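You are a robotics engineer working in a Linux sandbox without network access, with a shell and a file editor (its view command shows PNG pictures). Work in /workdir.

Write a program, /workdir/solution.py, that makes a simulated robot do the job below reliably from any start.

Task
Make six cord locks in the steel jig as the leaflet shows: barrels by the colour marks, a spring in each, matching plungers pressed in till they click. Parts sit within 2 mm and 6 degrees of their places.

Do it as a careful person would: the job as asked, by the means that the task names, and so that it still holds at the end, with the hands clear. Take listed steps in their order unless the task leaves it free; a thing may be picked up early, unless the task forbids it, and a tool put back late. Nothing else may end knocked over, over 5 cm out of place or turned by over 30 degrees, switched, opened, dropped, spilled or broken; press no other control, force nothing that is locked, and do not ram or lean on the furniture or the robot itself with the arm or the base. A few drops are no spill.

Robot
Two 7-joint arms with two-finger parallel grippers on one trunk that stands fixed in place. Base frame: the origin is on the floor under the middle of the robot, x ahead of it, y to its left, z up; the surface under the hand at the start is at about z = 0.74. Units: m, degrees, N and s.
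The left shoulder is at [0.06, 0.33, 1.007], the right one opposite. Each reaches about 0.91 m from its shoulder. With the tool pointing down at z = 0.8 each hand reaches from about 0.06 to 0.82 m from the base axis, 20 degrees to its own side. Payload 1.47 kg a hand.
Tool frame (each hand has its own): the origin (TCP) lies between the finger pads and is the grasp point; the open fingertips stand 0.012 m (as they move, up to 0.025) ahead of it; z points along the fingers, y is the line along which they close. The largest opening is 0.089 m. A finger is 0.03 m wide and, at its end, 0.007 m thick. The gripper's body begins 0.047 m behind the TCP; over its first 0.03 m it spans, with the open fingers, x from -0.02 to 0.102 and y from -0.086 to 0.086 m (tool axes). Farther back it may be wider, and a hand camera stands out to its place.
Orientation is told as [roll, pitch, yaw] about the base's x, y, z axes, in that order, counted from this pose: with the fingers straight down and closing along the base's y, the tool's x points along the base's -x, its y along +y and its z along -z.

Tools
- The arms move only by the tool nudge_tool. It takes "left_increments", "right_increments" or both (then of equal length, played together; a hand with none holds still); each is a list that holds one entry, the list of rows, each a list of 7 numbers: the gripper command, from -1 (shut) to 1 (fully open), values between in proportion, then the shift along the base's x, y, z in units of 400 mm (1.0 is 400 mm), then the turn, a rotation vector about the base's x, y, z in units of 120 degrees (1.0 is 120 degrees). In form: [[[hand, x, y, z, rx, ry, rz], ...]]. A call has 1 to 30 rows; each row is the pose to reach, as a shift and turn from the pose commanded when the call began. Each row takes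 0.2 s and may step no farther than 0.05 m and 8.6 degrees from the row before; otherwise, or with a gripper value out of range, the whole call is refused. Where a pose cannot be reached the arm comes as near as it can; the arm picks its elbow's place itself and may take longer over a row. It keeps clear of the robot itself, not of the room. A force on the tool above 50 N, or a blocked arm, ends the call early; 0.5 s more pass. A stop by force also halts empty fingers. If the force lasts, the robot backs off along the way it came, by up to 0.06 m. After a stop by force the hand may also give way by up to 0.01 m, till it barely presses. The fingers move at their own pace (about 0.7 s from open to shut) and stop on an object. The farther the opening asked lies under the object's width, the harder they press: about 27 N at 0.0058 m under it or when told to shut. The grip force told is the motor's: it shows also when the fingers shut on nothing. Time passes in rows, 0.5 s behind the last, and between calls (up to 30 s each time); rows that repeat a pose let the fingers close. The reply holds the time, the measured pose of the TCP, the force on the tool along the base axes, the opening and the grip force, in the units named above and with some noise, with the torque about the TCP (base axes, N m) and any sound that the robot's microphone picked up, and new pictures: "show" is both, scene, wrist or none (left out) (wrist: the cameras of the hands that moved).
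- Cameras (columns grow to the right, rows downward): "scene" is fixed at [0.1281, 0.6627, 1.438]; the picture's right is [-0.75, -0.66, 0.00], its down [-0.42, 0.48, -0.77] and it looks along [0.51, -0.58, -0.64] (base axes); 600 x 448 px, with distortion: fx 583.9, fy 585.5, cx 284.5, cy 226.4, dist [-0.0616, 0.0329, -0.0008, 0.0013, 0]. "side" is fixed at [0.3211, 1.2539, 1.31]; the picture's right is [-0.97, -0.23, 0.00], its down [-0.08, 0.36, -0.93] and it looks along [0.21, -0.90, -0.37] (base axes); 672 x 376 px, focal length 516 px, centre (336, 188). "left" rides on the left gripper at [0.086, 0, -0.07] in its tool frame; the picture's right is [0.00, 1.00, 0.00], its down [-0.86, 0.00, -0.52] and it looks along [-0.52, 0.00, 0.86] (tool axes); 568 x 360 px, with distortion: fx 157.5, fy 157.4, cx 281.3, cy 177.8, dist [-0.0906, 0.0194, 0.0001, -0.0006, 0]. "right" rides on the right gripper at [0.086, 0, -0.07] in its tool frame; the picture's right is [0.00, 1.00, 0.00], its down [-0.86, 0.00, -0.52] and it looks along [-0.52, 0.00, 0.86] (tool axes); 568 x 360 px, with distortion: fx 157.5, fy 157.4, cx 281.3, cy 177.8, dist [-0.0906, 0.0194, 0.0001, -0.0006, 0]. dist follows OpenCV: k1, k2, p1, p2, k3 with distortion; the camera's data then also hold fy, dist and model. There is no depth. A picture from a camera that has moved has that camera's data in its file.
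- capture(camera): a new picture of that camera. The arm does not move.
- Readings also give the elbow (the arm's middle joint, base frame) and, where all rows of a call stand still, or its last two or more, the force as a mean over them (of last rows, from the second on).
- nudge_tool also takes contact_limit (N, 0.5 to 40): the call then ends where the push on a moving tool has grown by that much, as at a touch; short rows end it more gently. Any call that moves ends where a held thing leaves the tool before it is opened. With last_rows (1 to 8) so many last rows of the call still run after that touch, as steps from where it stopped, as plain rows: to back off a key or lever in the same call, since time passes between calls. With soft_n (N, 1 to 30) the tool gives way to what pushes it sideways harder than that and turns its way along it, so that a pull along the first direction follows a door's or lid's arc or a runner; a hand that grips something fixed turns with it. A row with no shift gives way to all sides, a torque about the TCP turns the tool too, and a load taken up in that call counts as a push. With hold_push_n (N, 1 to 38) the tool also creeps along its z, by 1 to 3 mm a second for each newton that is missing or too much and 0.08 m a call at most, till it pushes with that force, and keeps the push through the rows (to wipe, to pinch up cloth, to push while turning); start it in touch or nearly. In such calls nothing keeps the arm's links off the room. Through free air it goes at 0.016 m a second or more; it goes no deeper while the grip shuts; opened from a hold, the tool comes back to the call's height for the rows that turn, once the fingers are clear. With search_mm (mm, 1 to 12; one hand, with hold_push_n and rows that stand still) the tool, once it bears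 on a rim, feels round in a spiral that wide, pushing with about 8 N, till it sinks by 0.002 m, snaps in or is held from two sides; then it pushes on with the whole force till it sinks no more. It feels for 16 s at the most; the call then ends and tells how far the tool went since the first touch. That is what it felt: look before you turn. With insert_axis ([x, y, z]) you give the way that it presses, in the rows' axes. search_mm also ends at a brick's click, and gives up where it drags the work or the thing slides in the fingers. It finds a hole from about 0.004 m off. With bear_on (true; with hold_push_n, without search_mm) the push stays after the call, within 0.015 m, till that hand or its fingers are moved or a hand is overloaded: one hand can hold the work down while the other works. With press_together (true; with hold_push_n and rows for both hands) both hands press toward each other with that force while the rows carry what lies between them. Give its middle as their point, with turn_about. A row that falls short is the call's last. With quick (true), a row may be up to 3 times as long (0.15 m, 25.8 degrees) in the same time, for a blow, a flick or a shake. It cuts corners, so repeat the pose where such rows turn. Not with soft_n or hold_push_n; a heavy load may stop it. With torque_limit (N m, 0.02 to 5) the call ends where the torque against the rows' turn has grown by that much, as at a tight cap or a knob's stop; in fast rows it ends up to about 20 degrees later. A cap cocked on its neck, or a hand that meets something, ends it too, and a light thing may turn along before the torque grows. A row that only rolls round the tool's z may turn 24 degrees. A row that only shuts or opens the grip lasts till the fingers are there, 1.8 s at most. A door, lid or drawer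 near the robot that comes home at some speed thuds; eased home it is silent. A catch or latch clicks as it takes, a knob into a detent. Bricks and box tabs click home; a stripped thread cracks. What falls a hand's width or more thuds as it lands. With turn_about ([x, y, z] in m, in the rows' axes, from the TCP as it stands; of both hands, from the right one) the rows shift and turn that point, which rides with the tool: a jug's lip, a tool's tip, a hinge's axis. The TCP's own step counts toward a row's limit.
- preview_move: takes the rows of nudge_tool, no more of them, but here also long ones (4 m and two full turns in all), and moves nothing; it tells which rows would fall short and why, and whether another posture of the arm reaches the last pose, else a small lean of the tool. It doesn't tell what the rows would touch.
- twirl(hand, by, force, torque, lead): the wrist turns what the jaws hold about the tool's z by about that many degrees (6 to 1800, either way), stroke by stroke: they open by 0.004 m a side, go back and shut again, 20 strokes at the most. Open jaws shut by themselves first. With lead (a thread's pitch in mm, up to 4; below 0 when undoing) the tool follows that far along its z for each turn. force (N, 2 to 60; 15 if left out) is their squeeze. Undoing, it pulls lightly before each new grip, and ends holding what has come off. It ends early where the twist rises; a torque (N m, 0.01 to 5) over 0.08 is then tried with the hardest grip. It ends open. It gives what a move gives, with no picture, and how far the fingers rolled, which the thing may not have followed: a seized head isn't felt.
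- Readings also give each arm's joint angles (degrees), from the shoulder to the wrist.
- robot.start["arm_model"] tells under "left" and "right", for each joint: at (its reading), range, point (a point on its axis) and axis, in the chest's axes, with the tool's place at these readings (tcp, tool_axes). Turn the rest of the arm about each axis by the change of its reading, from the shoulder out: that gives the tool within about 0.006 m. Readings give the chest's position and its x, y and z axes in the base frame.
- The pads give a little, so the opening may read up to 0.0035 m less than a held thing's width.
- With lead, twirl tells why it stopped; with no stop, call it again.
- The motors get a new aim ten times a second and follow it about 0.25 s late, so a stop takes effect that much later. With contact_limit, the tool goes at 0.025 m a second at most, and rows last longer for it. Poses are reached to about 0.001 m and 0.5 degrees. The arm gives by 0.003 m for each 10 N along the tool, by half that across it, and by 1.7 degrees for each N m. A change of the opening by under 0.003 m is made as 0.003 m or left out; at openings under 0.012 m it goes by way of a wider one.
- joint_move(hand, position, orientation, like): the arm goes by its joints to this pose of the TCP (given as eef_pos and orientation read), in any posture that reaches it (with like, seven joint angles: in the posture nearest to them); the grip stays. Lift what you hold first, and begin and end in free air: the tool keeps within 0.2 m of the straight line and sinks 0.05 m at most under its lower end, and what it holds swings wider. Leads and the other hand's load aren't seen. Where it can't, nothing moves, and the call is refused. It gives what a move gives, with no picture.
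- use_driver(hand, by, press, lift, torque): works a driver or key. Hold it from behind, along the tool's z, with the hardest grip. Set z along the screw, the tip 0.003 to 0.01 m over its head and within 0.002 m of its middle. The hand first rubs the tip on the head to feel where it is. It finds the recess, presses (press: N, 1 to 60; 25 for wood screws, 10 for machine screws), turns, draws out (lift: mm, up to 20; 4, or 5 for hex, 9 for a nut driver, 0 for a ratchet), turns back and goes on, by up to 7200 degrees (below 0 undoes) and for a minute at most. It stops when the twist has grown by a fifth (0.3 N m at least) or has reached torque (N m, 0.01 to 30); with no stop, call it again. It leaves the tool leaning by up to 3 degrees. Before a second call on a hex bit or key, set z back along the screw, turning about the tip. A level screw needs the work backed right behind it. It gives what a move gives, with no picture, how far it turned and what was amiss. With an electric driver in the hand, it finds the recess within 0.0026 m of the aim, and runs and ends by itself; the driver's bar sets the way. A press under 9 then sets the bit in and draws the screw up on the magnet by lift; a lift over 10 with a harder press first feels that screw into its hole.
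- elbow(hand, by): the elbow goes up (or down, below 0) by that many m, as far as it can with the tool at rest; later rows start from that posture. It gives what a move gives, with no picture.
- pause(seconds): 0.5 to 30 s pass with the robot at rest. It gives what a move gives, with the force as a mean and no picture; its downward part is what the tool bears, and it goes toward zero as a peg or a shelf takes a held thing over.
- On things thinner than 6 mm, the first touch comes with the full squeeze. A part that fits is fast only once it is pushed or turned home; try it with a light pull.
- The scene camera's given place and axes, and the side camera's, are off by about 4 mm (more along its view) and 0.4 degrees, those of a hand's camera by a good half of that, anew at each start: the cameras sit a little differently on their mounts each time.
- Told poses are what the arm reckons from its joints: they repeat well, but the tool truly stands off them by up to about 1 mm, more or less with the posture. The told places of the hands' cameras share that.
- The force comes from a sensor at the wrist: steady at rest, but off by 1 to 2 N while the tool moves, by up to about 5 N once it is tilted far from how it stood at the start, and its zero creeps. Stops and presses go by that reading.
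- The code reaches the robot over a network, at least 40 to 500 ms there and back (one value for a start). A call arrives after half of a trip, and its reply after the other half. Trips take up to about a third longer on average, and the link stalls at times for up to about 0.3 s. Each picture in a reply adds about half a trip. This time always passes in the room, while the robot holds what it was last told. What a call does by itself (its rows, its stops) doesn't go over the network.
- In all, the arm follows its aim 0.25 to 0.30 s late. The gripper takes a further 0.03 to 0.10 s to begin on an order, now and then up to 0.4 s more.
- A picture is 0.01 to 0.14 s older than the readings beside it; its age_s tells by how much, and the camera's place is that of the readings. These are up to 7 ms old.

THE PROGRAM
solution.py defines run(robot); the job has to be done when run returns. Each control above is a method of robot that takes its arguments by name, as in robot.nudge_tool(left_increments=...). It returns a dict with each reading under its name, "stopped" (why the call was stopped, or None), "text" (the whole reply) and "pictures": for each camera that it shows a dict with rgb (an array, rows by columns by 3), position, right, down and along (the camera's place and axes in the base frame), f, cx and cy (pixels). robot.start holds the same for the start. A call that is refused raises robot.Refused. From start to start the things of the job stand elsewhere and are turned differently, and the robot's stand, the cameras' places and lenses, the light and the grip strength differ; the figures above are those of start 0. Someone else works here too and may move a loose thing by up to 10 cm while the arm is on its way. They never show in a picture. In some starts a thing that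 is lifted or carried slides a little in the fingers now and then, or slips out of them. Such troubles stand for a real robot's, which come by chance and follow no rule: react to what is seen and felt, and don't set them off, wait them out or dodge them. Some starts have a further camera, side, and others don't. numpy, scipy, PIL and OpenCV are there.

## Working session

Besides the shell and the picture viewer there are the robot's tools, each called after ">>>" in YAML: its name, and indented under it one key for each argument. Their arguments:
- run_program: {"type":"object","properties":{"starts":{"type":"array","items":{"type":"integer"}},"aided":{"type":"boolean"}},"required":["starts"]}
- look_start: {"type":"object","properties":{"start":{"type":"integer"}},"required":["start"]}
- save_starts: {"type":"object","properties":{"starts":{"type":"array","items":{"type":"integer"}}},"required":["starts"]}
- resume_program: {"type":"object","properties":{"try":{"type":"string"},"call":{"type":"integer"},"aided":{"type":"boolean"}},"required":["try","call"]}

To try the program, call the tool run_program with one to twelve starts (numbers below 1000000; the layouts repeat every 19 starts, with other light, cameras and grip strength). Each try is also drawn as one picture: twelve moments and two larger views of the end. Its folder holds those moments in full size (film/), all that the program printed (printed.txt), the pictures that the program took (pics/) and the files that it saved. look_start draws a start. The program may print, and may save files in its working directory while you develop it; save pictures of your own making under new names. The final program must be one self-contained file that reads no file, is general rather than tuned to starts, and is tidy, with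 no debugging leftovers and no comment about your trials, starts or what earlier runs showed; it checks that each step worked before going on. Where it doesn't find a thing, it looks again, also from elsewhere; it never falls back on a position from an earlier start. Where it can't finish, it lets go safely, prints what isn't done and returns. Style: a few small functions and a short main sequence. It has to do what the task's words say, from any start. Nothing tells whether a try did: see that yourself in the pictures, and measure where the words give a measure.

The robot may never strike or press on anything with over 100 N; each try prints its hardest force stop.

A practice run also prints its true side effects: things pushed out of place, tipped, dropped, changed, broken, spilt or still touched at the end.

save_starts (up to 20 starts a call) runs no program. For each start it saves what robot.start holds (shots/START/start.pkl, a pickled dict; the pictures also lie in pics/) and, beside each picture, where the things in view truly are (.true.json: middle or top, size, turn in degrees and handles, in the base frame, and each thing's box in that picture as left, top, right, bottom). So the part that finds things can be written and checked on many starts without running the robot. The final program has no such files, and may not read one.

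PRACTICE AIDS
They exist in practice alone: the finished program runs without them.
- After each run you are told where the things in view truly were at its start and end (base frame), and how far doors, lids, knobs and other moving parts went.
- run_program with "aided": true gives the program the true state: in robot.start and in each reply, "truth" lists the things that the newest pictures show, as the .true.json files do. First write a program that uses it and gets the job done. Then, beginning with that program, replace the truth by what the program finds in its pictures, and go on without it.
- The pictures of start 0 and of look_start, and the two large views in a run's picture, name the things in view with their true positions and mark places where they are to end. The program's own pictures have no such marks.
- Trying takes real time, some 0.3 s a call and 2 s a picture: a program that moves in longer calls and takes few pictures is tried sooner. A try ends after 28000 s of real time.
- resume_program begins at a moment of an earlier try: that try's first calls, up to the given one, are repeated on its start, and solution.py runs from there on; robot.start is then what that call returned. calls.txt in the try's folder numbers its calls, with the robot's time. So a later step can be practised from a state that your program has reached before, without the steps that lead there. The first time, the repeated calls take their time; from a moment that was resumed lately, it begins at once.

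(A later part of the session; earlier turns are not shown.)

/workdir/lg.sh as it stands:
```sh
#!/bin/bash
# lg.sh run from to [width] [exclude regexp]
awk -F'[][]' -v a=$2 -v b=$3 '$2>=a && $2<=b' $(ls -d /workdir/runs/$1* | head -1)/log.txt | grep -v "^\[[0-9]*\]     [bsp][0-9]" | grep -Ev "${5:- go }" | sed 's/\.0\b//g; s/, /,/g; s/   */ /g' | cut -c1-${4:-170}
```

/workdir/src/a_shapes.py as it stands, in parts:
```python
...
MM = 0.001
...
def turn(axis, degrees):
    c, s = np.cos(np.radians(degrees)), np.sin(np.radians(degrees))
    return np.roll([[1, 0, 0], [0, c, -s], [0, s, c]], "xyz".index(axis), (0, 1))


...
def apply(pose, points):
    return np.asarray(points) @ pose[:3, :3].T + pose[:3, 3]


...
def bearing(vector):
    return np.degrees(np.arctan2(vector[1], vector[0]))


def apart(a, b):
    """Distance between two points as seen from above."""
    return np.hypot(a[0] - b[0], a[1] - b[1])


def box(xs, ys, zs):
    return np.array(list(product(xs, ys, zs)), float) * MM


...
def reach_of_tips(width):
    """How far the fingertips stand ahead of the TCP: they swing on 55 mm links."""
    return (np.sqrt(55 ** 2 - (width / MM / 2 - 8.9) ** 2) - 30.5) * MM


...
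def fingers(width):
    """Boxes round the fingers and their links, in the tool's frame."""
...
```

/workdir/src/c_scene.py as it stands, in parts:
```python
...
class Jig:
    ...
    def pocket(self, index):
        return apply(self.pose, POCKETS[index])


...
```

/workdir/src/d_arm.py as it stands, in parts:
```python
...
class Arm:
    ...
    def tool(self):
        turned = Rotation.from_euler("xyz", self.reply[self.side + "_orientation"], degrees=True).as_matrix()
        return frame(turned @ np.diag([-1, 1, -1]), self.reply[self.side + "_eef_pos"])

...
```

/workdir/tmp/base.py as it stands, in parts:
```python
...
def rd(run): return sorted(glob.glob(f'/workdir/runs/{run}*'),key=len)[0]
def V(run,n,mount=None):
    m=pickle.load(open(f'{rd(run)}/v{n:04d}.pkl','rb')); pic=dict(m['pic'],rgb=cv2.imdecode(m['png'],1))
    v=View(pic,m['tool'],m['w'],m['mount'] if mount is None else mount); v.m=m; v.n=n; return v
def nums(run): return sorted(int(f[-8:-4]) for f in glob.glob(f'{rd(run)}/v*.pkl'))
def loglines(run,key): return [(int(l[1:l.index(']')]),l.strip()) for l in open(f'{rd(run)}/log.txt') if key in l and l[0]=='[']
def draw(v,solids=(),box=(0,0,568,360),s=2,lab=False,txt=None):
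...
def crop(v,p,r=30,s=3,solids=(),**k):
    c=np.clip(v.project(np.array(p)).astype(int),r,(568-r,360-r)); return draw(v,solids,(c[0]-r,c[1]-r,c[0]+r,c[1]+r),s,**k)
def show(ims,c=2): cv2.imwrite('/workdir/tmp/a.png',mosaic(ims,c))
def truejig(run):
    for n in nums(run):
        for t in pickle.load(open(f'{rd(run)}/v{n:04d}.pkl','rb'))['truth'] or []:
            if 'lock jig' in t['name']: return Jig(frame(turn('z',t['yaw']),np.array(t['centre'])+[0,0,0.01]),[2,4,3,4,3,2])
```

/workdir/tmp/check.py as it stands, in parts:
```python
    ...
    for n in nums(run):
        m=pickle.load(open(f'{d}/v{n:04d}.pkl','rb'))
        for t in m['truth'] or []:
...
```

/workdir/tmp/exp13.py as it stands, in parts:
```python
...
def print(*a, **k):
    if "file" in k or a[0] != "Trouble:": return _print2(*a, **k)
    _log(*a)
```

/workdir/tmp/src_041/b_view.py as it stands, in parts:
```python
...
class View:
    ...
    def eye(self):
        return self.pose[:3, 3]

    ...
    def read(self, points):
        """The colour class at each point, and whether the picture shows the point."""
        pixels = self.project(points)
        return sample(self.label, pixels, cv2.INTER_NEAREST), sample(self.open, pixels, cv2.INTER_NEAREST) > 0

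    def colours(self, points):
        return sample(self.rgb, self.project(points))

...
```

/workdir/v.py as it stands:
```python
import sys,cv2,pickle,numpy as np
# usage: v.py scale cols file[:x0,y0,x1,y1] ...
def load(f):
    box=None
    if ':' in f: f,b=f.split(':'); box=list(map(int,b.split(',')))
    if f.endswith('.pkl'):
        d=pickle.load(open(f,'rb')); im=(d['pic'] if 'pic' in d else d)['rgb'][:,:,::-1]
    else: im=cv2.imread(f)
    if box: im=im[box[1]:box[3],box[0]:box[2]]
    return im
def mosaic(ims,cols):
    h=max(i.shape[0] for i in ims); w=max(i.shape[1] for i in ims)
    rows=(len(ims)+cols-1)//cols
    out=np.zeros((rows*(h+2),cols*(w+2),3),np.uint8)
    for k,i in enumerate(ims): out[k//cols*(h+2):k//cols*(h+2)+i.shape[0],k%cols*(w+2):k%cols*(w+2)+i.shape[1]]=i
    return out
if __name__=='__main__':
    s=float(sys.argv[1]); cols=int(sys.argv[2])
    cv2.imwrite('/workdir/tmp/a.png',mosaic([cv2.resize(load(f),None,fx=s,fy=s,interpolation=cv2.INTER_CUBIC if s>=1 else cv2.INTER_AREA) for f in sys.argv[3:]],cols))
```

```bash
cd /workdir; ./lg.sh 044_start205 380 860 200 " go |straighten|lower f=12" | head -120
```

```text
[380] inspect 3 -> 2 TRUE larg spring d=[1,1.3,0] yaw=97 tilt=0
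[380] CHOOSE spring7@[340.5,-104.4,749] up=[0,0,1] yaw=0 q=0.77 right [340.5,-104.4,772.9,45,0] cost 1.5 pocket 4
[385] seen spring7@[338.5,-104.4,749] up=[0,0,1] yaw=0 q=0.77 TRUE larg spring d=[1.5,0.4,0] yaw=-72 tilt=0
[387] lower f=4 short=0 [338.5,-104.4,772.9,45,-0] F [0.1,-1.1,-0.1] w 18.9
[391] in hand TRUE larg spring d=[0.4,1.2,-0.3] yaw=-53 tilt=0 w 10
[391] inspect 4 -> 1 
[393] in hand TRUE larg spring d=[0.2,0.7,0.2] yaw=-52 tilt=0 w 10
[394] line_up [0.3,-0.1,0]
[395] lower f=4 short=0 [417.8,146.8,805.6,64,0] F [0.1,-1.4,0.1] w 10
[399] Trouble: the spring has jammed in pocket 5
[427] survey jig [480.3,124.5,760] 153.9 [2,4,3,4,3,2] board 1 progress [2,2,2,2,0,1] {'barrel': 1,'spring': 2,'plunger': 6} mounts [[-0.7,0.6,1.5],[-1.6,0.8,4.5]]
[427] MISSED larg spring[420,147,769]t31 PHANTOM plunger3[571.9,-104.2]q0.90 PHANTOM plunger4[571.8,-162.8]q0.90 PHANTOM plunger2[664,-48.6]q0.85 PHANTOM spring7[637.2,-163.8]q0.58
[427] CHOOSE barrel3@[417.5,147,765] up=[0,0,1] yaw=154 q=1.00 right [416,147.7,791.7,-26,30] cost 10.5 pocket None
[434] seen barrel3@[420.2,147.6,765] up=[-0,0,1] yaw=151 q=0.82 TRUE yell barrel d=[-1.2,0.4,0] yaw=154 tilt=0
[436] lower f=4 short=0 [418.8,148.4,791.7,-28,30] F [0,-0.9,-0.1] w 26.5
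[440] lower f=4 short=0 [415.8,-75.8,772.4,-45,-30] F [0.1,-1.2,-0.2] w 18.1
[442] CHOOSE barrel3@[399.7,-60.3,758] up=[0.61,-0.61,0.5] yaw=135 q=0.82 left [395.4,-56,770,-45,0] cost 11.4 pocket None
[449] seen barrel3@[405.3,-65.6,752.6] up=[0.7,-0.71,-0] yaw=153 q=0.84 TRUE yell barrel d=[-0.3,-0.4,0.4] yaw=-53 tilt=90
[449] CHOOSE barrel3@[405.3,-65.6,752.6] up=[0.7,-0.71,-0] yaw=153 q=0.84 right [392.4,-52.6,768.9,-46,60] cost 7.3 pocket None
[456] seen barrel3@[406.9,-65.7,752.8] up=[0.7,-0.71,0] yaw=-45 q=0.92 TRUE yell barrel d=[-1.9,-0.3,0.2] yaw=-53 tilt=90
[458] lower f=4 short=0 [394.1,-52.7,769.1,-46,60] F [-0.2,-0.9,-0.2] w 27.3
[466] lower f=4 short=2.1 [361.4,40,770.5,0,60] F [0,-0.7,0.3] stop w 18.1
[498] survey jig [480.1,124.5,760] 153.8 [2,4,3,4,3,2] board 1 progress [2,2,2,2,0,1] {'barrel': 1,'spring': 3,'plunger': 6} mounts [[-0.7,0.7,2],[-1.6,1.2,4.6]]
[498] PHANTOM plunger4[571.5,-162.2]q0.90 PHANTOM plunger3[571.3,-105.2]q0.89 PHANTOM plunger2[664.1,-48.8]q0.88 PHANTOM spring7[635.7,-162.9]q0.57
[498] CHOOSE barrel3@[375.6,40.7,753.2] up=[1,-0.02,-0] yaw=153 q=0.89 right [393.9,40.3,769.4,179,60] cost 7.2 pocket None
[506] seen barrel3@[375.7,36.8,752.9] up=[1,0,-0] yaw=-178 q=0.93 TRUE yell barrel d=[0.3,3.2,0.1] yaw=-3 tilt=90
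[508] lower f=4 short=0 [394,37.1,769.1,181,60] F [0,-1.7,-0.8] w 26.7
[513] lower f=4 short=0.8 [371.5,-28.5,773.1,45,-30] F [-0.1,-1.1,0] stop w 18.1
[515] CHOOSE barrel3@[359.9,-40.2,755.5] up=[0,0,1] yaw=-135 q=0.93 left [359.9,-40.2,778,-135,0] cost 1.1 pocket 4
[523] seen barrel3@[360.9,-39.9,754.6] up=[0,-0,1] yaw=45 q=0.92 TRUE yell barrel d=[-0.9,-0.1,0.4] yaw=45 tilt=0
[525] lower f=4 short=0 [360.9,-39.9,777.1,-136,0] F [0.4,0.6,0.2] w 26.7
[529] in hand TRUE yell barrel d=[1.1,-0.6,0.8] yaw=154 tilt=0 w 18.1
[529] inspect 4 -> 0 
[531] lower f=4 short=9.2 [418.5,148.5,794,-26,0] F [0.5,1,-0.1] stop w 18.1
[532] lower f=4 short=1.9 [418.5,148.5,786.7,-26,0] F [0.3,1,0.1] stop w 18.1
[536] inspect 4 -> 1 TRUE yell barrel d=[1.7,-0.6,0] yaw=154 tilt=0
[536] CHOOSE spring7@[518.1,-181.3,756] up=[0,0,1] yaw=0 q=0.66 right [518.1,-181.3,779.9,15,0] cost 1.5 pocket 4
[543] seen spring7@[517.1,-181.3,756] up=[0,0,1] yaw=0 q=0.70 TRUE larg spring d=[0.9,-0.7,0] yaw=160 tilt=0
[545] lower f=4 short=0 [517.1,-181.3,779.9,15,-0] F [0.4,-1.2,-0.5] w 19.2
[549] in hand TRUE larg spring d=[-0.2,0.6,0.1] yaw=-150 tilt=1 w 10
[549] inspect 4 -> 1 
[551] in hand TRUE larg spring d=[0.7,0.4,-0.2] yaw=-151 tilt=1 w 10
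[552] line_up [0.3,-0.2,0]
[553] lower f=4 short=0 [417.6,146.8,805.2,64,0] F [0.3,-1.1,-0.4] w 10
[557] inspect 4 -> 2 TRUE larg spring d=[1.7,1,0] yaw=-162 tilt=0
[557] CHOOSE spring7@[422.8,-101.5,745] up=[0.5,0.87,0] yaw=150 q=0.82 left [429.4,-90,768.6,-120,50] cost 8 pocket None
[565] seen spring7@[423.8,-101.5,745] up=[0.26,0.97,0] yaw=165 q=0.83 TRUE larg spring d=[-0.8,-0.5,0] yaw=156 tilt=90
[567] lower f=4 short=0 [427.2,-88.7,768.6,-105,50] F [0.1,0.4,0.4] w 19.2
[569] Trouble: the fingers shut to 0 mm on the spring
[600] survey jig [480.3,124.4,760] 153.8 [2,4,3,4,3,2] board 1 progress [2,2,2,2,2,1] {'barrel': 0,'spring': 2,'plunger': 6} mounts [[-0.6,0,1.9],[-1.9,0.9,4.4]]
[600] MISSED larg spring[487,-141,745]t90 PHANTOM plunger3[572,-104.9]q0.91 PHANTOM plunger4[571.6,-163.3]q0.87 PHANTOM plunger2[664.1,-49.1]q0.84 PHANTOM spring7[636,-163.9]q0.57 PHANTOM spring7[191.
[600] CHOOSE spring7@[636,-163.9,759] up=[0.26,-0.97,0] yaw=15 q=0.57 right [648.3,-160.6,780.5,15,2] cost 19.9 pocket None
[607] seen spring7@[641,-165.9,759] up=[0.87,-0.5,0] yaw=60 q=0.45 TRUE larg spring d=[-154,24.9,-14] yaw=176 tilt=90
[607] seen spring7@[643,-163.9,759] up=[0.71,-0.71,0] yaw=45 q=0.57 TRUE larg spring d=[-156,22.9,-14] yaw=176 tilt=90
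[607] CHOOSE spring7@[643,-163.9,759] up=[0.71,-0.71,0] yaw=45 q=0.57 right [653.9,-174.7,780.4,135,-2] cost 14.5 pocket None
[613] seen spring7@[638,-166.9,749] up=[0,0,1] yaw=0 q=0.34 TRUE larg spring d=[-151,25.9,-4] yaw=176 tilt=90
[613] seen spring7@[641,-170.9,745] up=[0,-1,0] yaw=0 q=0.67 TRUE larg spring d=[-154,29.9,0] yaw=176 tilt=90
[613] CHOOSE spring7@[191.1,-102.8,745] up=[0.26,0.97,0] yaw=165 q=0.51 left [195.5,-86.2,766.7,-105,60] cost 10.8 pocket None
[621] seen spring7@[181.1,-92.8,749] up=[0,0,1] yaw=0 q=0.43 TRUE larg spring d=[305.9,-48.2,-4] yaw=176 tilt=90
[621] seen spring7@[181.1,-93.8,749] up=[0,0,1] yaw=0 q=0.09 TRUE larg spring d=[305.9,-47.2,-4] yaw=176 tilt=90
[621] CHOOSE plunger3@[618.2,-163.3,760.7] up=[-0,0,1] yaw=90 q=0.89 right [618.2,-163.3,785.6,-0,0] cost 0 pocket None
[629] seen plunger3@[618,-162.3,760.6] up=[-0,0,1] yaw=90 q=0.89 TRUE yellplunger d=[-0,-0.7,0.4] yaw=-90 tilt=0
[631] lower f=4 short=0 [618,-162.3,785.4,0,0] F [-0.2,-1.3,-0.2] w 34.8
[635] lower f=4 short=0 [400.1,-59.9,777.9,45,-0] F [0,-1,0] stop w 25.9
[637] CHOOSE nothing
[641] inspect 5 -> 1 TRUE red barrel d=[-0,-0.2,0] yaw=154 tilt=0
[641] Trouble: no spring is in sight that a hand can take
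[671] survey jig [480.1,124.1,760] 153.9 [2,4,3,4,3,2] board 1 progress [2,2,2,2,2,1] {'barrel': 0,'spring': 0,'plunger': 6} mounts [[-0.5,0.6,1.9],[-1.5,0.8,4.8]]
[671] MISSED larg spring[487,-141,745]t90 PHANTOM plunger3[571.2,-106]q0.88 PHANTOM plunger4[571,-161.5]q0.87 PHANTOM plunger2[663.7,-49.7]q0.86
[671] CHOOSE nothing
[673] inspect 5 -> 1 TRUE red barrel d=[0.3,-0.2,0] yaw=154 tilt=0
[675] lower f=4 short=0 [634.4,76.5,787.8,34,-0] F [0.3,1.4,0.3] w 0
[679] lower f=4 short=0 [608,22.6,787.8,-86,-0] F [0.5,1.3,0.3] w 0
[685] lower f=4 short=0 [589.9,99.3,787.7,64,-0] F [0.2,-1.4,-0.3] w 36.7
[691] lower f=4 short=0 [510.9,138,787.7,-116,0] F [0.3,1.4,0.5] w 36.7
[695] lower f=4 short=0 [432.2,176.7,787.7,-116,0] F [0.4,1.2,0.3] w 36.7
[699] lower f=4 short=0 [392.3,196.4,787.7,-116,0] F [0.4,1.1,0.4] w 36.7
[701] Trouble: no spring is in sight that a hand can take
[731] survey jig [480.1,124.4,760] 153.8 [2,4,3,4,3,2] board 1 progress [2,2,2,2,2,1] {'barrel': 0,'spring': 0,'plunger': 6} mounts [[-0.6,0.3,2],[-1.7,1,4.9]]
[731] MISSED larg spring[535,87,765]t21 MISSED blue barrel[535,87,768]t21 MISSED larg spring[487,-141,745]t90 PHANTOM plunger3[571.1,-104.5]q0.89 PHANTOM plunger4[571,-161.3]q0.87 PHANTOM plunger2[663
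[731] CHOOSE nothing
[733] inspect 5 -> 1 TRUE red barrel d=[0.5,-1.2,0] yaw=154 tilt=0
[735] lower f=4 short=0 [634.2,76.5,787.8,34,-0] F [0.2,1.2,0.2] w 0
[739] lower f=4 short=0 [607.8,22.6,787.8,-86,-0] F [0.5,1,0.1] w 0
[745] lower f=4 short=0 [589.7,99.4,787.7,64,0] F [0,-1.1,-0.5] w 37.3
[751] lower f=4 short=0 [510.7,138,787.7,-116,0] F [0.4,1.2,0.6] w 36.7
[755] lower f=4 short=-0.2 [431.6,177.2,787.5,-116,0] F [0.2,1.1,0.5] w 36.7
[759] lower f=4 short=0 [392.1,196.3,787.7,-116,0] F [0.4,1.4,0.5] w 36.7
[761] Trouble: no spring is in sight that a hand can take
[791] survey jig [480,124.3,760] 153.9 [2,4,3,4,3,2] board 1 progress [2,2,2,2,2,1] {'barrel': 0,'spring': 1,'plunger': 6} mounts [[-0.6,0,2],[-2,0.9,4.7]]
[791] PHANTOM plunger4[571.2,-161.4]q0.87 PHANTOM plunger3[571.3,-106]q0.86 PHANTOM plunger2[663.8,-49.5]q0.85
[791] CHOOSE spring7@[486.9,-141.1,745] up=[0,-1,0] yaw=0 q=0.52 right [474.2,-141.1,766.5,0,-2] cost 19.5 pocket None
[798] seen spring7@[484.9,-141.1,745] up=[0,-1,0] yaw=0 q=0.47 TRUE larg spring d=[2.1,0.1,0] yaw=176 tilt=90
[798] seen spring7@[483.9,-141.1,745] up=[0,-1,0] yaw=0 q=0.33 TRUE larg spring d=[3.1,0.1,0] yaw=176 tilt=90
[798] seen spring7@[484.9,-140.1,745] up=[0,-1,0] yaw=0 q=0.65 TRUE larg spring d=[2.1,-0.9,0] yaw=176 tilt=90
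[800] lower f=4 short=0 [472.2,-140.1,766.5,-0,-2] F [0.1,-1.4,-0.6] w 27.3
[804] lower f=4 short=0.2 [446.8,40,765.9,-0,-2] F [0.1,-1.5,-0.3] stop w 18.1
[806] CHOOSE spring7@[459.9,40.1,744.9] up=[-0,-1,-0] yaw=-0 q=0.65 right [459.9,23,766.5,90,60] cost 6 pocket None
[811] seen spring7@[460.9,38.1,745] up=[0,-1,0] yaw=0 q=0.82 TRUE larg spring d=[2.1,1.9,0] yaw=180 tilt=90
[813] lower f=4 short=0 [460.9,21,766.7,90,60] F [0.2,-1.4,-0.8] w 19.2
[818] lower f=4 short=3 [393.1,-146.9,772.4,45,-20] F [-0.5,-1.8,-0.1] stop w 9.7
[820] CHOOSE spring7@[379.7,-160.2,752.2] up=[-0.12,-0.13,0.98] yaw=-45 q=0.82 right [379.1,-160.6,776.1,30,0] cost 1.7 pocket 5
[827] seen spring7@[379.7,-159.2,749] up=[0,0,1] yaw=0 q=0.71 TRUE larg spring d=[0.3,0.2,0] yaw=121 tilt=0
[829] lower f=4 short=0 [379.7,-159.2,772.9,30,-0] F [-0.4,-1.4,-0.3] w 18.9
[833] in hand TRUE larg spring d=[0.7,0.5,0.1] yaw=155 tilt=0 w 10
[833] inspect 5 -> 1 
[835] in hand TRUE larg spring d=[0.4,0.7,-0] yaw=155 tilt=0 w 10
[836] line_up [0.1,-0.1,0]
[837] lower f=4 short=0 [377.9,166.3,805.3,64,-0] F [-0.3,-1.3,-0.4] w 10
[841] inspect 5 -> 2 TRUE larg spring d=[2.2,0.8,0] yaw=166 tilt=0
[841] CHOOSE plunger3@[571.3,-106,760.8] up=[0,-0,1] yaw=89 q=0.86 right [571.3,-106,785.7,-1,0] cost 1.2 pocket 2
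[846] seen plunger3@[571.4,-104,760.8] up=[0,-0,1] yaw=91 q=0.85 TRUE red plunger d=[84.6,-23,-12.8] yaw=174 tilt=79
[848] lower f=4 short=0 [571.4,-104,785.6,0,-0] F [0.1,-1.3,-0.5] w 34.8
[852] in hand TRUE blueplunger d=[76.1,-14.5,-83.3] yaw=143 tilt=79 w 25.9
[852] inspect 2 -> 2 
[854] in hand TRUE blueplunger d=[38.1,-92,-59.8] yaw=143 tilt=79 w 25.9
[855] line_up [-0,0,-0]
[856] lower f=4 short=2.2 [496.6,108.3,809.9,64,-0] F [-0.2,-1.4,0.1] stop w 25.9
[860] inspect 2 -> 3 TRUE blueplunger d=[38.4,-92,-37] yaw=143 tilt=79
```

```bash
cd /workdir; cat > tmp/u3.py <<'EOF'
exec(open('/workdir/tmp/base.py').read())
run='044_start205'; ims=[]
jig=truejig(run)
for n,pk in ((199,2),(393,4),(551,4),(835,5)):
    v=V(run,n); tool,w=v.m['tool'],v.m['w']
    p=np.append(jig.pocket(pk)[:2],0.78)
    so=[apply(tool,f) for f in fingers(w)[::3]]
    ims.append(crop(v,tool[:3,3]+[0,0,-0.03],r=45,s=6,solids=so))
show(ims,2)
EOF
python3 tmp/u3.py
```

```text
(no output)
```

View /workdir/tmp/a.png

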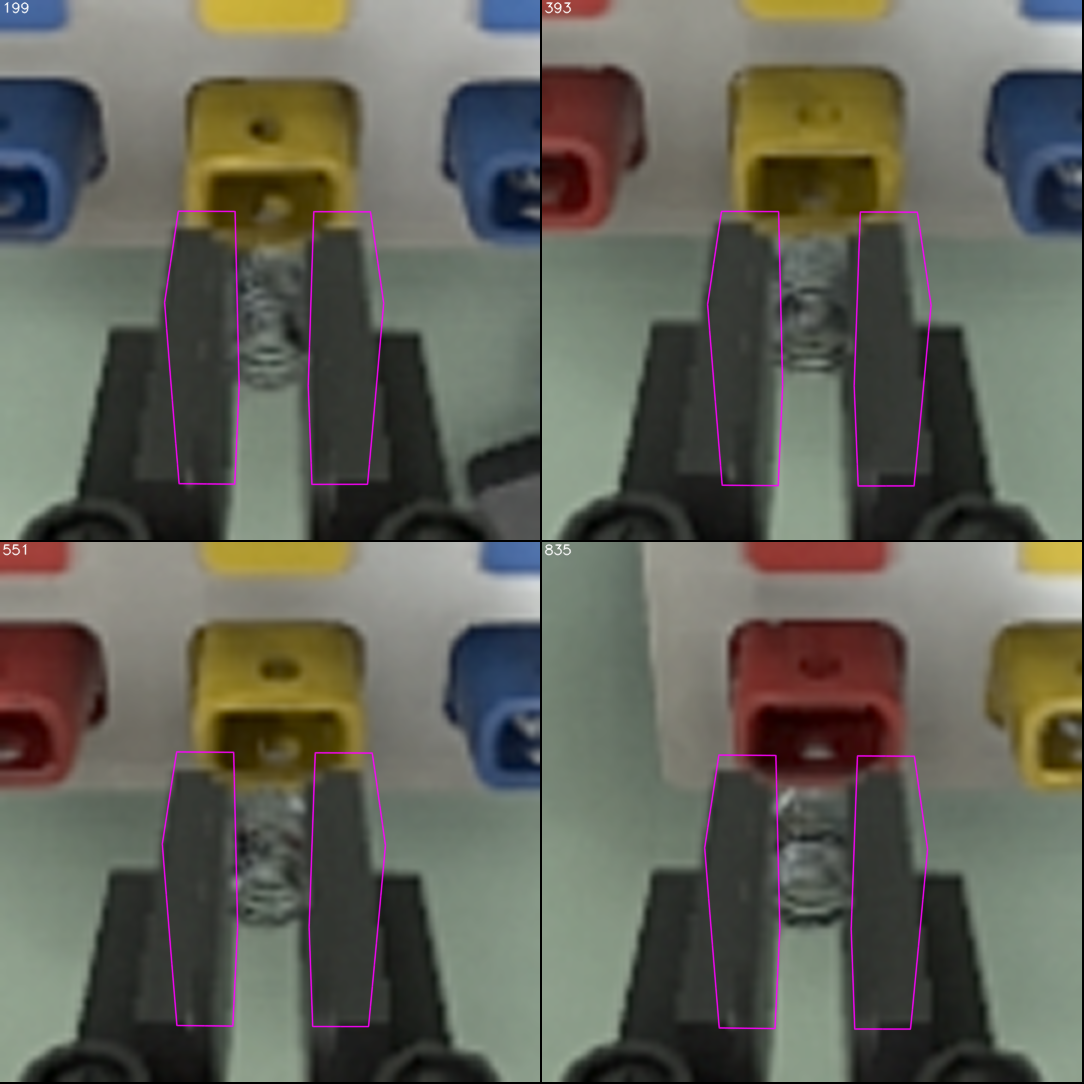

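```bash
cd /workdir; ls runs | cut -c1-3 | uniq -c | tail -14 | paste - - - - - - -; cat > tmp/u4.py <<'EOF'
exec(open('/workdir/tmp/base.py').read())
import os
def finger_shift(v):
    _, tool, width = v.shot
    tip,gap=reach_of_tips(width)/MM-1,width/MM/2
    # profile across the fingers on their camera-side faces
    ys=np.arange(-22,22.01,0.1); out=[]
    pts=apply(tool,box([15],ys,np.linspace(tip-14,tip-3,8))).reshape(len(ys),8,3)
    prof=v.colours(pts).max(-1).mean(1)
    return ys,prof
rows=[]
for d in sorted(glob.glob('/workdir/runs/0[34]*')):
    run=os.path.basename(d)
    if int(run[:3])<33 or not os.path.exists(d+'/log.txt'): continue
    L=open(d+'/log.txt').read().split('\n')
    for i,l in enumerate(L):
        if 'line_up' not in l: continue
        n=int(l[1:l.index(']')])-1
        if not os.path.exists(f'{d}/v{n:04d}.pkl'): continue
        m=pickle.load(open(f'{d}/v{n:04d}.pkl','rb'))
        if not m['load'] or m['load'][0]!='spring': continue
        sh=np.array(eval(l.split('line_up')[1]))
        res='?'
        for k in L[i+1:i+14]:
            if 'jammed' in k: res='JAM'; break
            if 'inspect' in k: res='ok' if '-> 2' in k else 'other'; break
            if 'Trouble' in k: res='trouble'; break
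        v=V(run,n); tool=m['tool']; ys,prof=finger_shift(v)
        off=np.nan
        T=m['truth'] or []
        sp=[t for t in T if 'spring' in t['name'] and apart(t['centre'],apply(tool,m['load'][2][:3,3]))<0.006 and t['centre'][2]>0.79]
        ba=[t for t in T if 'barrel' in t['name'] and sp and apart(t['centre'],sp[0]['centre'])<0.008]
        along=np.nan; lw=np.nan
        if ba:
            ax=turn('z',ba[0]['yaw'])[:,0]; ax=ax*np.sign(ax@tool[:3,1]+1e-9); lw=ax@tool[:3,1]
            along=((np.array(sp[0]['centre'])-ba[0]['centre'])*1000+sh)@ax
        rows.append(dict(run=run,n=n,side=m['side'],res=res,along=along,lw=lw,prof=prof,w=m['w'],tilt=np.degrees(np.arcsin(tool[2,0])),sh=sh@tool[:3,1]))
pickle.dump(rows,open('/workdir/tmp/lineups.pkl','wb'))
print(len(rows), {r:sum(x['res']==r for x in rows) for r in set(x['res'] for x in rows)})
EOF
time python3 tmp/u4.py
```

```text
      1 031	      1 032	      1 033	      1 034	      4 035	      1 036	     10 037
     12 038	     12 039	     12 040	     12 041	     12 042	     12 043	     12 044
430 {'ok': 411, 'trouble': 1, 'other': 1, 'JAM': 17}
real	0m53.294s
user	0m46.535s
sys	0m1.401s
```

```bash
cd /workdir; cat > tmp/u5.py <<'EOF'
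import pickle,numpy as np
R=pickle.load(open('/workdir/tmp/lineups.pkl','rb')); ys=np.arange(-22,22.01,0.1)
def mid(r):
    p=r['prof']; g=r['w']*500; out=[]
    for s in (1,-1):
        dark=np.median(p[(abs(s*ys-g-3.6)<1.5)])
        sel=(s*ys>g+3.6)&(s*ys<g+11); q=p[sel][::s]; y=(s*ys)[sel][::s]
        br=np.median(q[-12:])
        if br-dark<25: return np.nan
        out.append(y[0]+0.1*(1-((q-dark)/(br-dark)).clip(0,1)).sum())
    return (out[0]-out[1])/2
for r in R: r['mid']=mid(r)
m=np.array([r['mid'] for r in R]); a=np.array([r['along'] for r in R]); j=np.array([r['res']=='JAM' for r in R]); lw=np.array([r['lw'] for r in R])
ok=~np.isnan(m)&~np.isnan(a)&(lw>0.9)
print('n',ok.sum(),'mid',np.nanmean(m),np.nanstd(m),'along',a[ok].mean(),a[ok].std(),'corr',np.corrcoef(m[ok],a[ok])[0,1],np.polyfit(m[ok],a[ok],1),'resid',(a-m)[ok].std())
for r in R:
    if r['res']=='JAM': print(r['run'],r['n'],r['side'],'mid %.2f along %.2f lw %.2f tilt %.0f sh %.1f w %.1f'%(r['mid'],r['along'],r['lw'],r['tilt'],r['sh'],r['w']*1000))
for lo,hi in ((0,.3),(.3,.6),(.6,.9),(.9,1.2),(1.2,5)):
    s=(abs(a)>=lo)&(abs(a)<hi); s2=(abs(m)>=lo)&(abs(m)<hi); print(lo,hi,'along',s.sum(),j[s].sum(),'mid',s2.sum(),j[s2].sum())
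for side in('left','right'):
    s=np.array([r['side']==side for r in R]); print(side,s.sum(),j[s].sum(),np.nanmean(m[s]),np.nanstd(m[s]),np.nanmean(a[s]))
t=np.array([round(r['tilt']) for r in R]); 
for x in sorted(set(t)): print('tilt',x,(t==x).sum(),j[t==x].sum(),end='; ')
print(); print('lw', [(lo,((lw>=lo)&(lw<hi)).sum(),j[(lw>=lo)&(lw<hi)].sum()) for lo,hi in ((0,.3),(.3,.7),(.7,.95),(.95,1.1))])
EOF
python3 tmp/u5.py
```

```text
n 424 mid -0.0693493390080189 0.5174008048513801 along -0.056690958536604365 0.7870907004971115 corr 0.5560211700562941 [8.42231029e-01 3.42854702e-05] resid 0.6593212201319829
034_start2 34 left mid 0.52 along -0.66 lw 1.00 tilt -0 sh 0.2 w 10.0
036_start2 34 left mid 0.24 along -0.41 lw 1.00 tilt -0 sh 0.0 w 10.0
036_start2 241 left mid -0.35 along 0.26 lw 1.00 tilt 0 sh -0.2 w 10.0
037_start48 136 left mid -0.18 along -0.19 lw 1.00 tilt -10 sh -0.4 w 10.0
037_start56 193 left mid 0.38 along 1.28 lw 1.00 tilt 0 sh 0.3 w 9.9
038_start42 338 right mid 1.13 along 1.18 lw 1.00 tilt 0 sh -0.1 w 10.0
038_start47 169 left mid 0.35 along 0.12 lw 1.00 tilt -0 sh -0.2 w 10.1
038_start48 297 left mid -0.55 along -1.24 lw 0.86 tilt 30 sh 0.0 w 10.0
038_start53 248 right mid -0.65 along -0.59 lw 1.00 tilt 0 sh -0.1 w 9.7
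038_start53 628 right mid -1.23 along -0.89 lw 1.00 tilt 0 sh 0.0 w 9.7
040_start68 263 right mid 1.37 along 1.23 lw 1.00 tilt -0 sh 0.1 w 9.9
040_start68 410 right mid 1.47 along 0.89 lw 1.00 tilt 0 sh -0.1 w 9.6
040_start71 169 left mid 0.07 along 0.93 lw 1.00 tilt -0 sh 0.0 w 10.0
040_start73 208 right mid 0.36 along 0.33 lw 1.00 tilt 10 sh -1.0 w 9.9
043_start30 414 right mid -0.85 along -1.99 lw 1.00 tilt -0 sh 0.0 w 10.1
044_start205 199 right mid -0.93 along -0.67 lw 1.00 tilt -0 sh -0.7 w 9.7
044_start205 393 right mid -1.28 along -0.15 lw 1.00 tilt -0 sh 0.3 w 10.0
0 0.3 along 136 4 mid 253 3
0.3 0.6 along 101 3 mid 93 6
0.6 0.9 along 81 4 mid 35 2
0.9 1.2 along 54 2 mid 22 2
1.2 5 along 58 4 mid 27 4
left 333 8 -0.13590421615746903 0.30622003323325303 -0.0829491537899332
right 97 9 0.15913286811328933 0.8929740571161652 0.02677282682316806
tilt -10 3 1; tilt -2 8 0; tilt 0 355 14; tilt 2 1 0; tilt 9 1 0; tilt 10 31 1; tilt 20 21 0; tilt 30 9 1; tilt 50 1 0; 
lw [(0, np.int64(0), np.int64(0)), (0.3, np.int64(1), np.int64(0)), (0.7, np.int64(5), np.int64(1)), (0.95, np.int64(424), np.int64(16))]
```

```bash
cd /workdir; cat >> tmp/u5.py <<'EOF'
import itertools
for (run,side),g in itertools.groupby(sorted(R,key=lambda r:(r['side'],r['run'],r['n'])),key=lambda r:(r['run'],r['side'])):
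    g=list(g)
    if side=='right' or run[:3]=='044': print(run,side,' '.join('%.2f%s'%(r['mid'],'J'*(r['res']=='JAM')) for r in g))
EOF
python3 tmp/u5.py | tail -62 | paste - - | column -t -s $'\t'
```

```text
bash: column: command not found
```

```bash
cd /workdir; python3 tmp/u5.py | grep -E "^0.._start[0-9]+ (left|right) -?[0-9]" | sed 's/_start/_/'
```

```text
044_200 left 0.04 0.11 0.04 -0.08 -0.04 -0.17
044_201 left -0.73 -0.43
044_202 left 0.12 0.09 0.01 -0.59 -0.01 -0.24
044_203 left -0.21 0.17 -0.32 0.08 0.06 -0.01
044_204 left 0.01 -0.54 -0.30 -0.26 -0.25 -0.00
044_205 left -0.37 -0.85
044_206 left 0.09
044_207 left -0.18 -0.35 -0.35 -0.69
044_208 left -0.25 -0.19 -0.60 -0.04 -0.33 -0.60
044_209 left -0.41 -0.17 -0.23 -0.10 -0.29 -0.40
044_210 left 0.05 -0.17 -0.03 -0.27 0.02 0.10
044_211 left -0.54 -0.75 -0.64 -0.36 -0.83 -0.91
036_2 right 0.46
037_42 right 1.50 1.30 1.20
037_44 right -0.08 -0.02
037_45 right 0.03 0.10
037_49 right -0.43 -0.81 -0.04 -0.18
038_40 right 1.29 1.30
038_42 right 1.13J 1.37
038_47 right 0.07
038_50 right 1.64
038_53 right -0.88 -0.65J -1.23J
038_54 right 0.85 0.44 0.23 0.53
039_59 right 0.18
039_61 right 0.19 0.35 0.27 0.41 0.34
039_62 right 1.22 0.95 1.26
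039_63 right -0.12 -0.23
039_64 right 0.20 0.04 -0.31
039_65 right -0.31
039_66 right -0.06
039_68 right 1.47 1.60 1.75
040_59 right -0.36 -0.96
040_61 right 0.26 -0.12 0.35 0.19 0.06
040_63 right 0.02 -0.10
040_68 right 1.35 1.49 1.37J 1.47J
040_72 right -1.15 -1.35 -1.30 -1.28
040_73 right -0.29 -0.22 0.36J 0.10
040_74 right 1.04 1.01
043_23 right 1.10 1.01 1.20 0.95
043_30 right -0.85J -1.26 -0.99
043_31 right -0.88
043_34 right 1.13 0.69
043_35 right 0.63 0.60 0.46
044_201 right -1.39 -1.43 -1.46 -1.56
044_205 right -1.05 -0.93J -1.15 -1.28J -0.90 -1.00
044_206 right 0.38 0.60 0.29 0.50 -0.07
044_207 right 1.02 0.85
```

```bash
cd /workdir; cat > tmp/u6.py <<'EOF'
exec(open('/workdir/tmp/base.py').read())
ims=[]
for run in ('044_start201','040_start68'):
    N=nums(run); last={}
    for n in N[:16]:
        m=pickle.load(open(f'{rd(run)}/v{n:04d}.pkl','rb')); print(n,m['side'],round(m['w']*1000,1),m['mount'][:3,3]*1000,end=' | ')
    print()
    for side in ('right','left'):
        ms=[(n,pickle.load(open(f'{rd(run)}/v{n:04d}.pkl','rb'))) for n in N]
        ms=[(n,m) for n,m in ms if m['side']==side]
        mount=ms[6][1]['mount']; print(side,mount[:3,3]*1000,Rotation.from_matrix(mount[:3,:3]).as_rotvec(degrees=True))
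        v=V(run,ms[0][0],mount); tool,width=v.m['tool'],v.m['w']
        tip,gap=reach_of_tips(width)/MM-1,width/MM/2
        so=[apply(tool,box((-15,15),(s*gap,s*(gap+7.3)),(tip-16,tip))) for s in(1,-1)]
        for s in so[::-1]: ims.append(crop(v,s.mean(0),r=26,s=5,solids=so,txt=f'{run[-3:]} {side}'))
show(ims,4)
EOF
python3 tmp/u6.py
```

```text
6 right 88.8 [0. 0. 0.] | 8 right 88.8 [0. 0. 0.] | 10 right 88.8 [0. 0. 0.] | 12 right 88.8 [0. 0. 0.] | 14 right 88.8 [0. 0. 0.] | 16 right 88.8 [0. 0. 0.] | 20 left 88.8 [0. 0. 0.] | 22 left 88.8 [0. 0. 0.] | 24 left 88.8 [0. 0. 0.] | 26 left 88.8 [0. 0. 0.] | 28 left 88.8 [0. 0. 0.] | 30 left 88.8 [0. 0. 0.] | 32 left 26.6 [-2.3   0.03  4.6 ] | 35 left 26.6 [-2.3   0.03  4.6 ] | 41 left 18.1 [-2.3   0.03  4.6 ] | 48 left 27.4 [-2.3   0.03  4.6 ] | 
right [-0.3   1.08  2.28] [0.   0.09 0.22]
left [-2.3   0.03  4.6 ] [-0.04  0.13  0.18]
6 right 88.8 [0. 0. 0.] | 8 right 88.8 [0. 0. 0.] | 10 right 88.8 [0. 0. 0.] | 12 right 88.8 [0. 0. 0.] | 14 right 88.8 [0. 0. 0.] | 16 right 88.8 [0. 0. 0.] | 20 left 88.8 [0. 0. 0.] | 22 left 88.8 [0. 0. 0.] | 24 left 88.8 [0. 0. 0.] | 26 left 88.8 [0. 0. 0.] | 28 left 88.8 [0. 0. 0.] | 30 left 88.8 [0. 0. 0.] | 32 left 26.7 [2.42 1.2  3.1 ] | 35 left 26.7 [2.42 1.2  3.1 ] | 41 right 88.8 [-0.37  2.31  5.4 ] | 43 right 88.8 [-0.37  2.31  5.4 ] | 
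right [-0.37  2.31  5.4 ] [-0.04  0.04 -0.01]
left [2.42 1.2  3.1 ] [-0.04  0.18  0.11]
```

View /workdir/tmp/a.png

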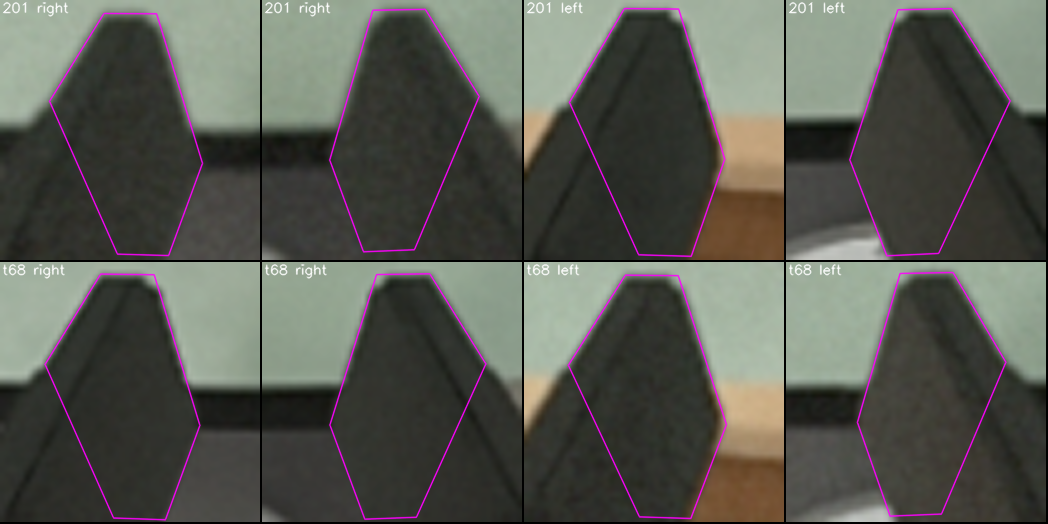

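```bash
cd /workdir; cat > tmp/u7.py <<'EOF'
exec(open('/workdir/tmp/base.py').read())
ys=np.arange(-62,62.01,0.1)
def mid(v):
    _, tool, width = v.shot
    tip,g=reach_of_tips(width)/MM-1,width/MM/2
    pts=apply(tool,box([15],ys,np.linspace(tip-13,tip-3,8))).reshape(len(ys),8,3)
    p=v.colours(pts).max(-1).mean(1); out=[]
    for s in (1,-1):
        dark=np.median(p[(abs(s*ys-g-3.6)<1.5)])
        sel=(s*ys>g+3.6)&(s*ys<g+12); q=p[sel][::s]; y=(s*ys)[sel][::s]
        br=np.median(q[-12:])
        if br-dark<50: return np.nan,np.nan
        out.append(y[0]+0.1*(1-((q-dark)/(br-dark)).clip(0,1)).sum())
    return (out[0]-out[1])/2,(out[0]+out[1])/2-g
for run in ('044_start201','040_start68','044_start207','044_start211'):
  ms=[(n,pickle.load(open(f'{rd(run)}/v{n:04d}.pkl','rb'))) for n in nums(run)]
  for side in ('right','left'):
    mm=[(n,m) for n,m in ms if m['side']==side]; mount=mm[6][1]['mount']; G={}
    for n,m in mm:
        G.setdefault((round(m['w']*1000/4)*4,'L'*bool(m['load'])),[]).append(mid(V(run,n,mount)))
    print(run,side,'  '.join(f"w{k[0]}{k[1]}:{np.nanmedian(np.array(x)[:,0]):.2f}/{np.nanmedian(np.array(x)[:,1]):.1f}({len(x)})" for k,x in sorted(G.items())))
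EOF
python3 tmp/u7.py 2>/dev/null
```

```text
044_start201 right w8L:-1.35/6.5(8)  w20:-0.37/6.9(12)  w20L:-0.48/6.3(6)  w24L:-1.50/6.6(4)  w28:0.15/7.1(11)  w36:-0.18/7.0(8)  w88:0.10/7.4(12)
044_start201 left w0:-0.27/6.2(6)  w8L:-0.53/6.4(4)  w20:-0.55/7.1(6)  w20L:-0.30/6.7(7)  w24L:-0.95/6.9(1)  w28:-0.25/7.2(18)  w36:-0.52/7.2(3)  w88:-0.07/7.4(12)
040_start68 right w8L:1.60/6.3(8)  w16L:-0.06/6.5(5)  w20:0.69/7.0(12)  w20L:0.51/6.3(1)  w28:0.60/7.0(11)  w28L:1.13/6.2(4)  w36:0.33/7.1(8)  w88:-0.08/7.4(48)
040_start68 left w0:0.05/6.1(6)  w8L:-0.25/6.3(8)  w16L:0.01/6.5(8)  w20:-0.21/6.8(14)  w28:-0.07/7.0(41)  w28L:-0.41/6.4(2)  w36:-0.18/7.1(6)  w40:-0.07/7.2(2)  w88:0.05/7.1(48)
044_start207 right w8L:1.07/6.2(4)  w16L:0.76/6.8(6)  w20:0.29/6.9(10)  w28:1.26/6.8(8)  w36:0.57/7.1(11)  w40:0.71/7.3(2)  w88:0.26/7.5(30)
044_start207 left w0:-0.39/6.0(3)  w8L:-0.19/6.4(8)  w16L:0.17/6.7(10)  w20:-0.16/7.0(14)  w24L:-0.11/6.4(8)  w28:0.03/7.0(21)  w36:-0.12/7.0(15)  w88:0.19/7.2(30)
044_start211 right w20:0.80/7.1(2)  w24L:0.90/6.6(4)  w36:0.67/7.2(8)  w88:0.07/7.3(6)
044_start211 left w0:-0.58/6.2(6)  w8L:-0.80/6.8(12)  w16L:-0.81/6.9(12)  w20:-0.79/7.5(22)  w24L:-0.69/7.3(2)  w28:-0.78/7.5(24)  w36:-0.80/7.7(6)  w88:-0.86/8.4(6)
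```

```bash
cd /workdir; cat >> tmp/u7.py <<'EOF'
for run in ('044_start201',):
  ms=[(n,pickle.load(open(f'{rd(run)}/v{n:04d}.pkl','rb'))) for n in nums(run)]
  mm=[(n,m) for n,m in ms if m['side']=='right']; mount=mm[6][1]['mount']
  for n,m in mm[4:50]:
    v=V(run,n,np.eye(4)); rel=np.linalg.inv(m['tool'])@v.pose
    print(n,'w%.1f'%(m['w']*1000),'L'*bool(m['load']),rel[:3,3]*1000,'mid %.2f'%mid(V(run,n,mount))[0],'head %.0f tilt %.0f'%(bearing(m['tool'][:,0]),np.degrees(np.arcsin(m['tool'][2,0]))), 'age',m['pic'].get('age_s'))
EOF
python3 tmp/u7.py 2>/dev/null | tail -46
```

```text
14 w88.8  [ 84.89   0.7  -70.84] mid -0.03 head 0 tilt 10 age 0.02
16 w88.8  [ 85.03   1.08 -70.65] mid 0.14 head -0 tilt 0 age 0.031
185 w18.5  [ 84.22   0.34 -71.  ] mid -0.47 head 45 tilt 0 age 0.033
188 w18.5  [ 84.5    0.33 -70.7 ] mid -0.32 head 45 tilt 0 age 0.037
194 w9.6 L [ 84.64  -0.88 -71.05] mid nan head 83 tilt -0 age 0.027
196 w9.6 L [ 84.57  -0.72 -71.05] mid nan head 83 tilt -0 age 0.032
202 w18.9  [ 84.65  -0.79 -70.85] mid nan head 82 tilt -0 age 0.025
204 w18.9  [ 84.32   0.3  -70.69] mid -0.37 head 30 tilt -0 age 0.022
207 w18.9  [ 84.55   0.36 -71.25] mid -0.46 head 30 tilt 0 age 0.019
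213 w10.0 L [ 84.68  -0.56 -71.05] mid nan head 82 tilt 0 age 0.019
215 w10.0 L [ 84.53  -0.89 -71.29] mid nan head 82 tilt -0 age 0.031
221 w18.9  [ 84.54  -0.6  -70.85] mid nan head 82 tilt -0 age 0.041
223 w18.9  [ 84.85   0.52 -71.05] mid -0.28 head 15 tilt -0 age 0.044
226 w18.9  [ 84.64   1.   -70.55] mid 0.13 head 15 tilt 0 age 0.017
232 w9.6 L [ 84.35  -0.61 -71.2 ] mid -1.32 head 82 tilt -0 age 0.047
234 w9.6 L [ 84.77  -0.87 -71.05] mid nan head 83 tilt -0 age 0.039
240 w18.9  [ 85.12  -0.51 -70.95] mid -1.29 head 83 tilt -0 age 0.032
242 w26.6  [ 84.72   0.73 -71.13] mid nan head 15 tilt 2 age 0.029
245 w26.6  [ 84.68   0.76 -70.84] mid nan head 15 tilt 2 age 0.046
249 w88.4  [ 85.17   0.98 -71.05] mid 0.10 head 0 tilt -0 age 0.015
251 w88.4  [ 84.82   0.92 -71.  ] mid 0.10 head 0 tilt 10 age 0.033
253 w88.4  [ 84.94   0.93 -71.55] mid 0.52 head 0 tilt 30 age 0.035
255 w88.4  [ 85.41   0.79 -71.2 ] mid nan head -0 tilt 30 age 0.026
257 w88.4  [ 84.97   0.7  -70.67] mid -0.15 head 0 tilt 10 age 0.047
259 w88.4  [ 85.     0.98 -70.8 ] mid 0.18 head -0 tilt 0 age 0.026
277 w19.2  [ 84.62   0.68 -70.75] mid -0.14 head 15 tilt -0 age 0.044
280 w19.2  [ 84.62   0.68 -70.55] mid nan head 15 tilt -0 age 0.028
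286 w10.0 L [ 84.45  -0.69 -70.9 ] mid -1.38 head 83 tilt -0 age 0.034
288 w10.0 L [ 84.48  -0.8  -70.85] mid -1.35 head 83 tilt -0 age 0.046
294 w18.9  [ 84.5   -0.6  -71.05] mid -1.51 head 83 tilt -0 age 0.046
296 w34.8  [ 84.72   0.61 -70.81] mid -0.20 head 14 tilt 0 age 0.034
299 w34.8  [ 84.89   0.75 -70.61] mid nan head 14 tilt 0 age 0.027
305 w25.9 L [ 85.11  -0.53 -71.  ] mid nan head 82 tilt 0 age 0.017
307 w25.9 L [ 84.77  -0.84 -70.76] mid nan head 83 tilt 0 age 0.015
313 w34.8  [ 84.56  -0.79 -70.85] mid nan head 83 tilt -0 age 0.042
324 w26.6  [ 84.72  -0.91 -71.25] mid -1.65 head 106 tilt 0 age 0.043
327 w26.6  [ 85.08  -1.09 -71.01] mid nan head 107 tilt 0 age 0.044
333 w18.5 L [ 84.52   0.33 -71.14] mid -0.27 head 33 tilt -0 age 0.02
335 w18.5 L [ 84.8    0.89 -71.05] mid nan head -8 tilt 0 age 0.031
341 w28.1  [ 85.02   1.02 -71.21] mid 0.25 head -7 tilt 0 age 0.015
352 w28.1  [ 85.03  -0.88 -71.21] mid nan head 106 tilt 10 age 0.042
355 w28.1  [ 85.01  -1.5  -70.4 ] mid nan head 106 tilt 10 age 0.033
361 w18.5 L [ 84.58   0.21 -71.42] mid -0.67 head 33 tilt 10 age 0.046
363 w18.5 L [ 84.95   0.92 -70.14] mid nan head -7 tilt 10 age 0.047
369 w28.1  [ 84.96   0.88 -71.13] mid 0.17 head -8 tilt 10 age 0.044
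380 w28.1  [ 86.57   0.82 -71.05] mid nan head -75 tilt 0 age 0.015
```

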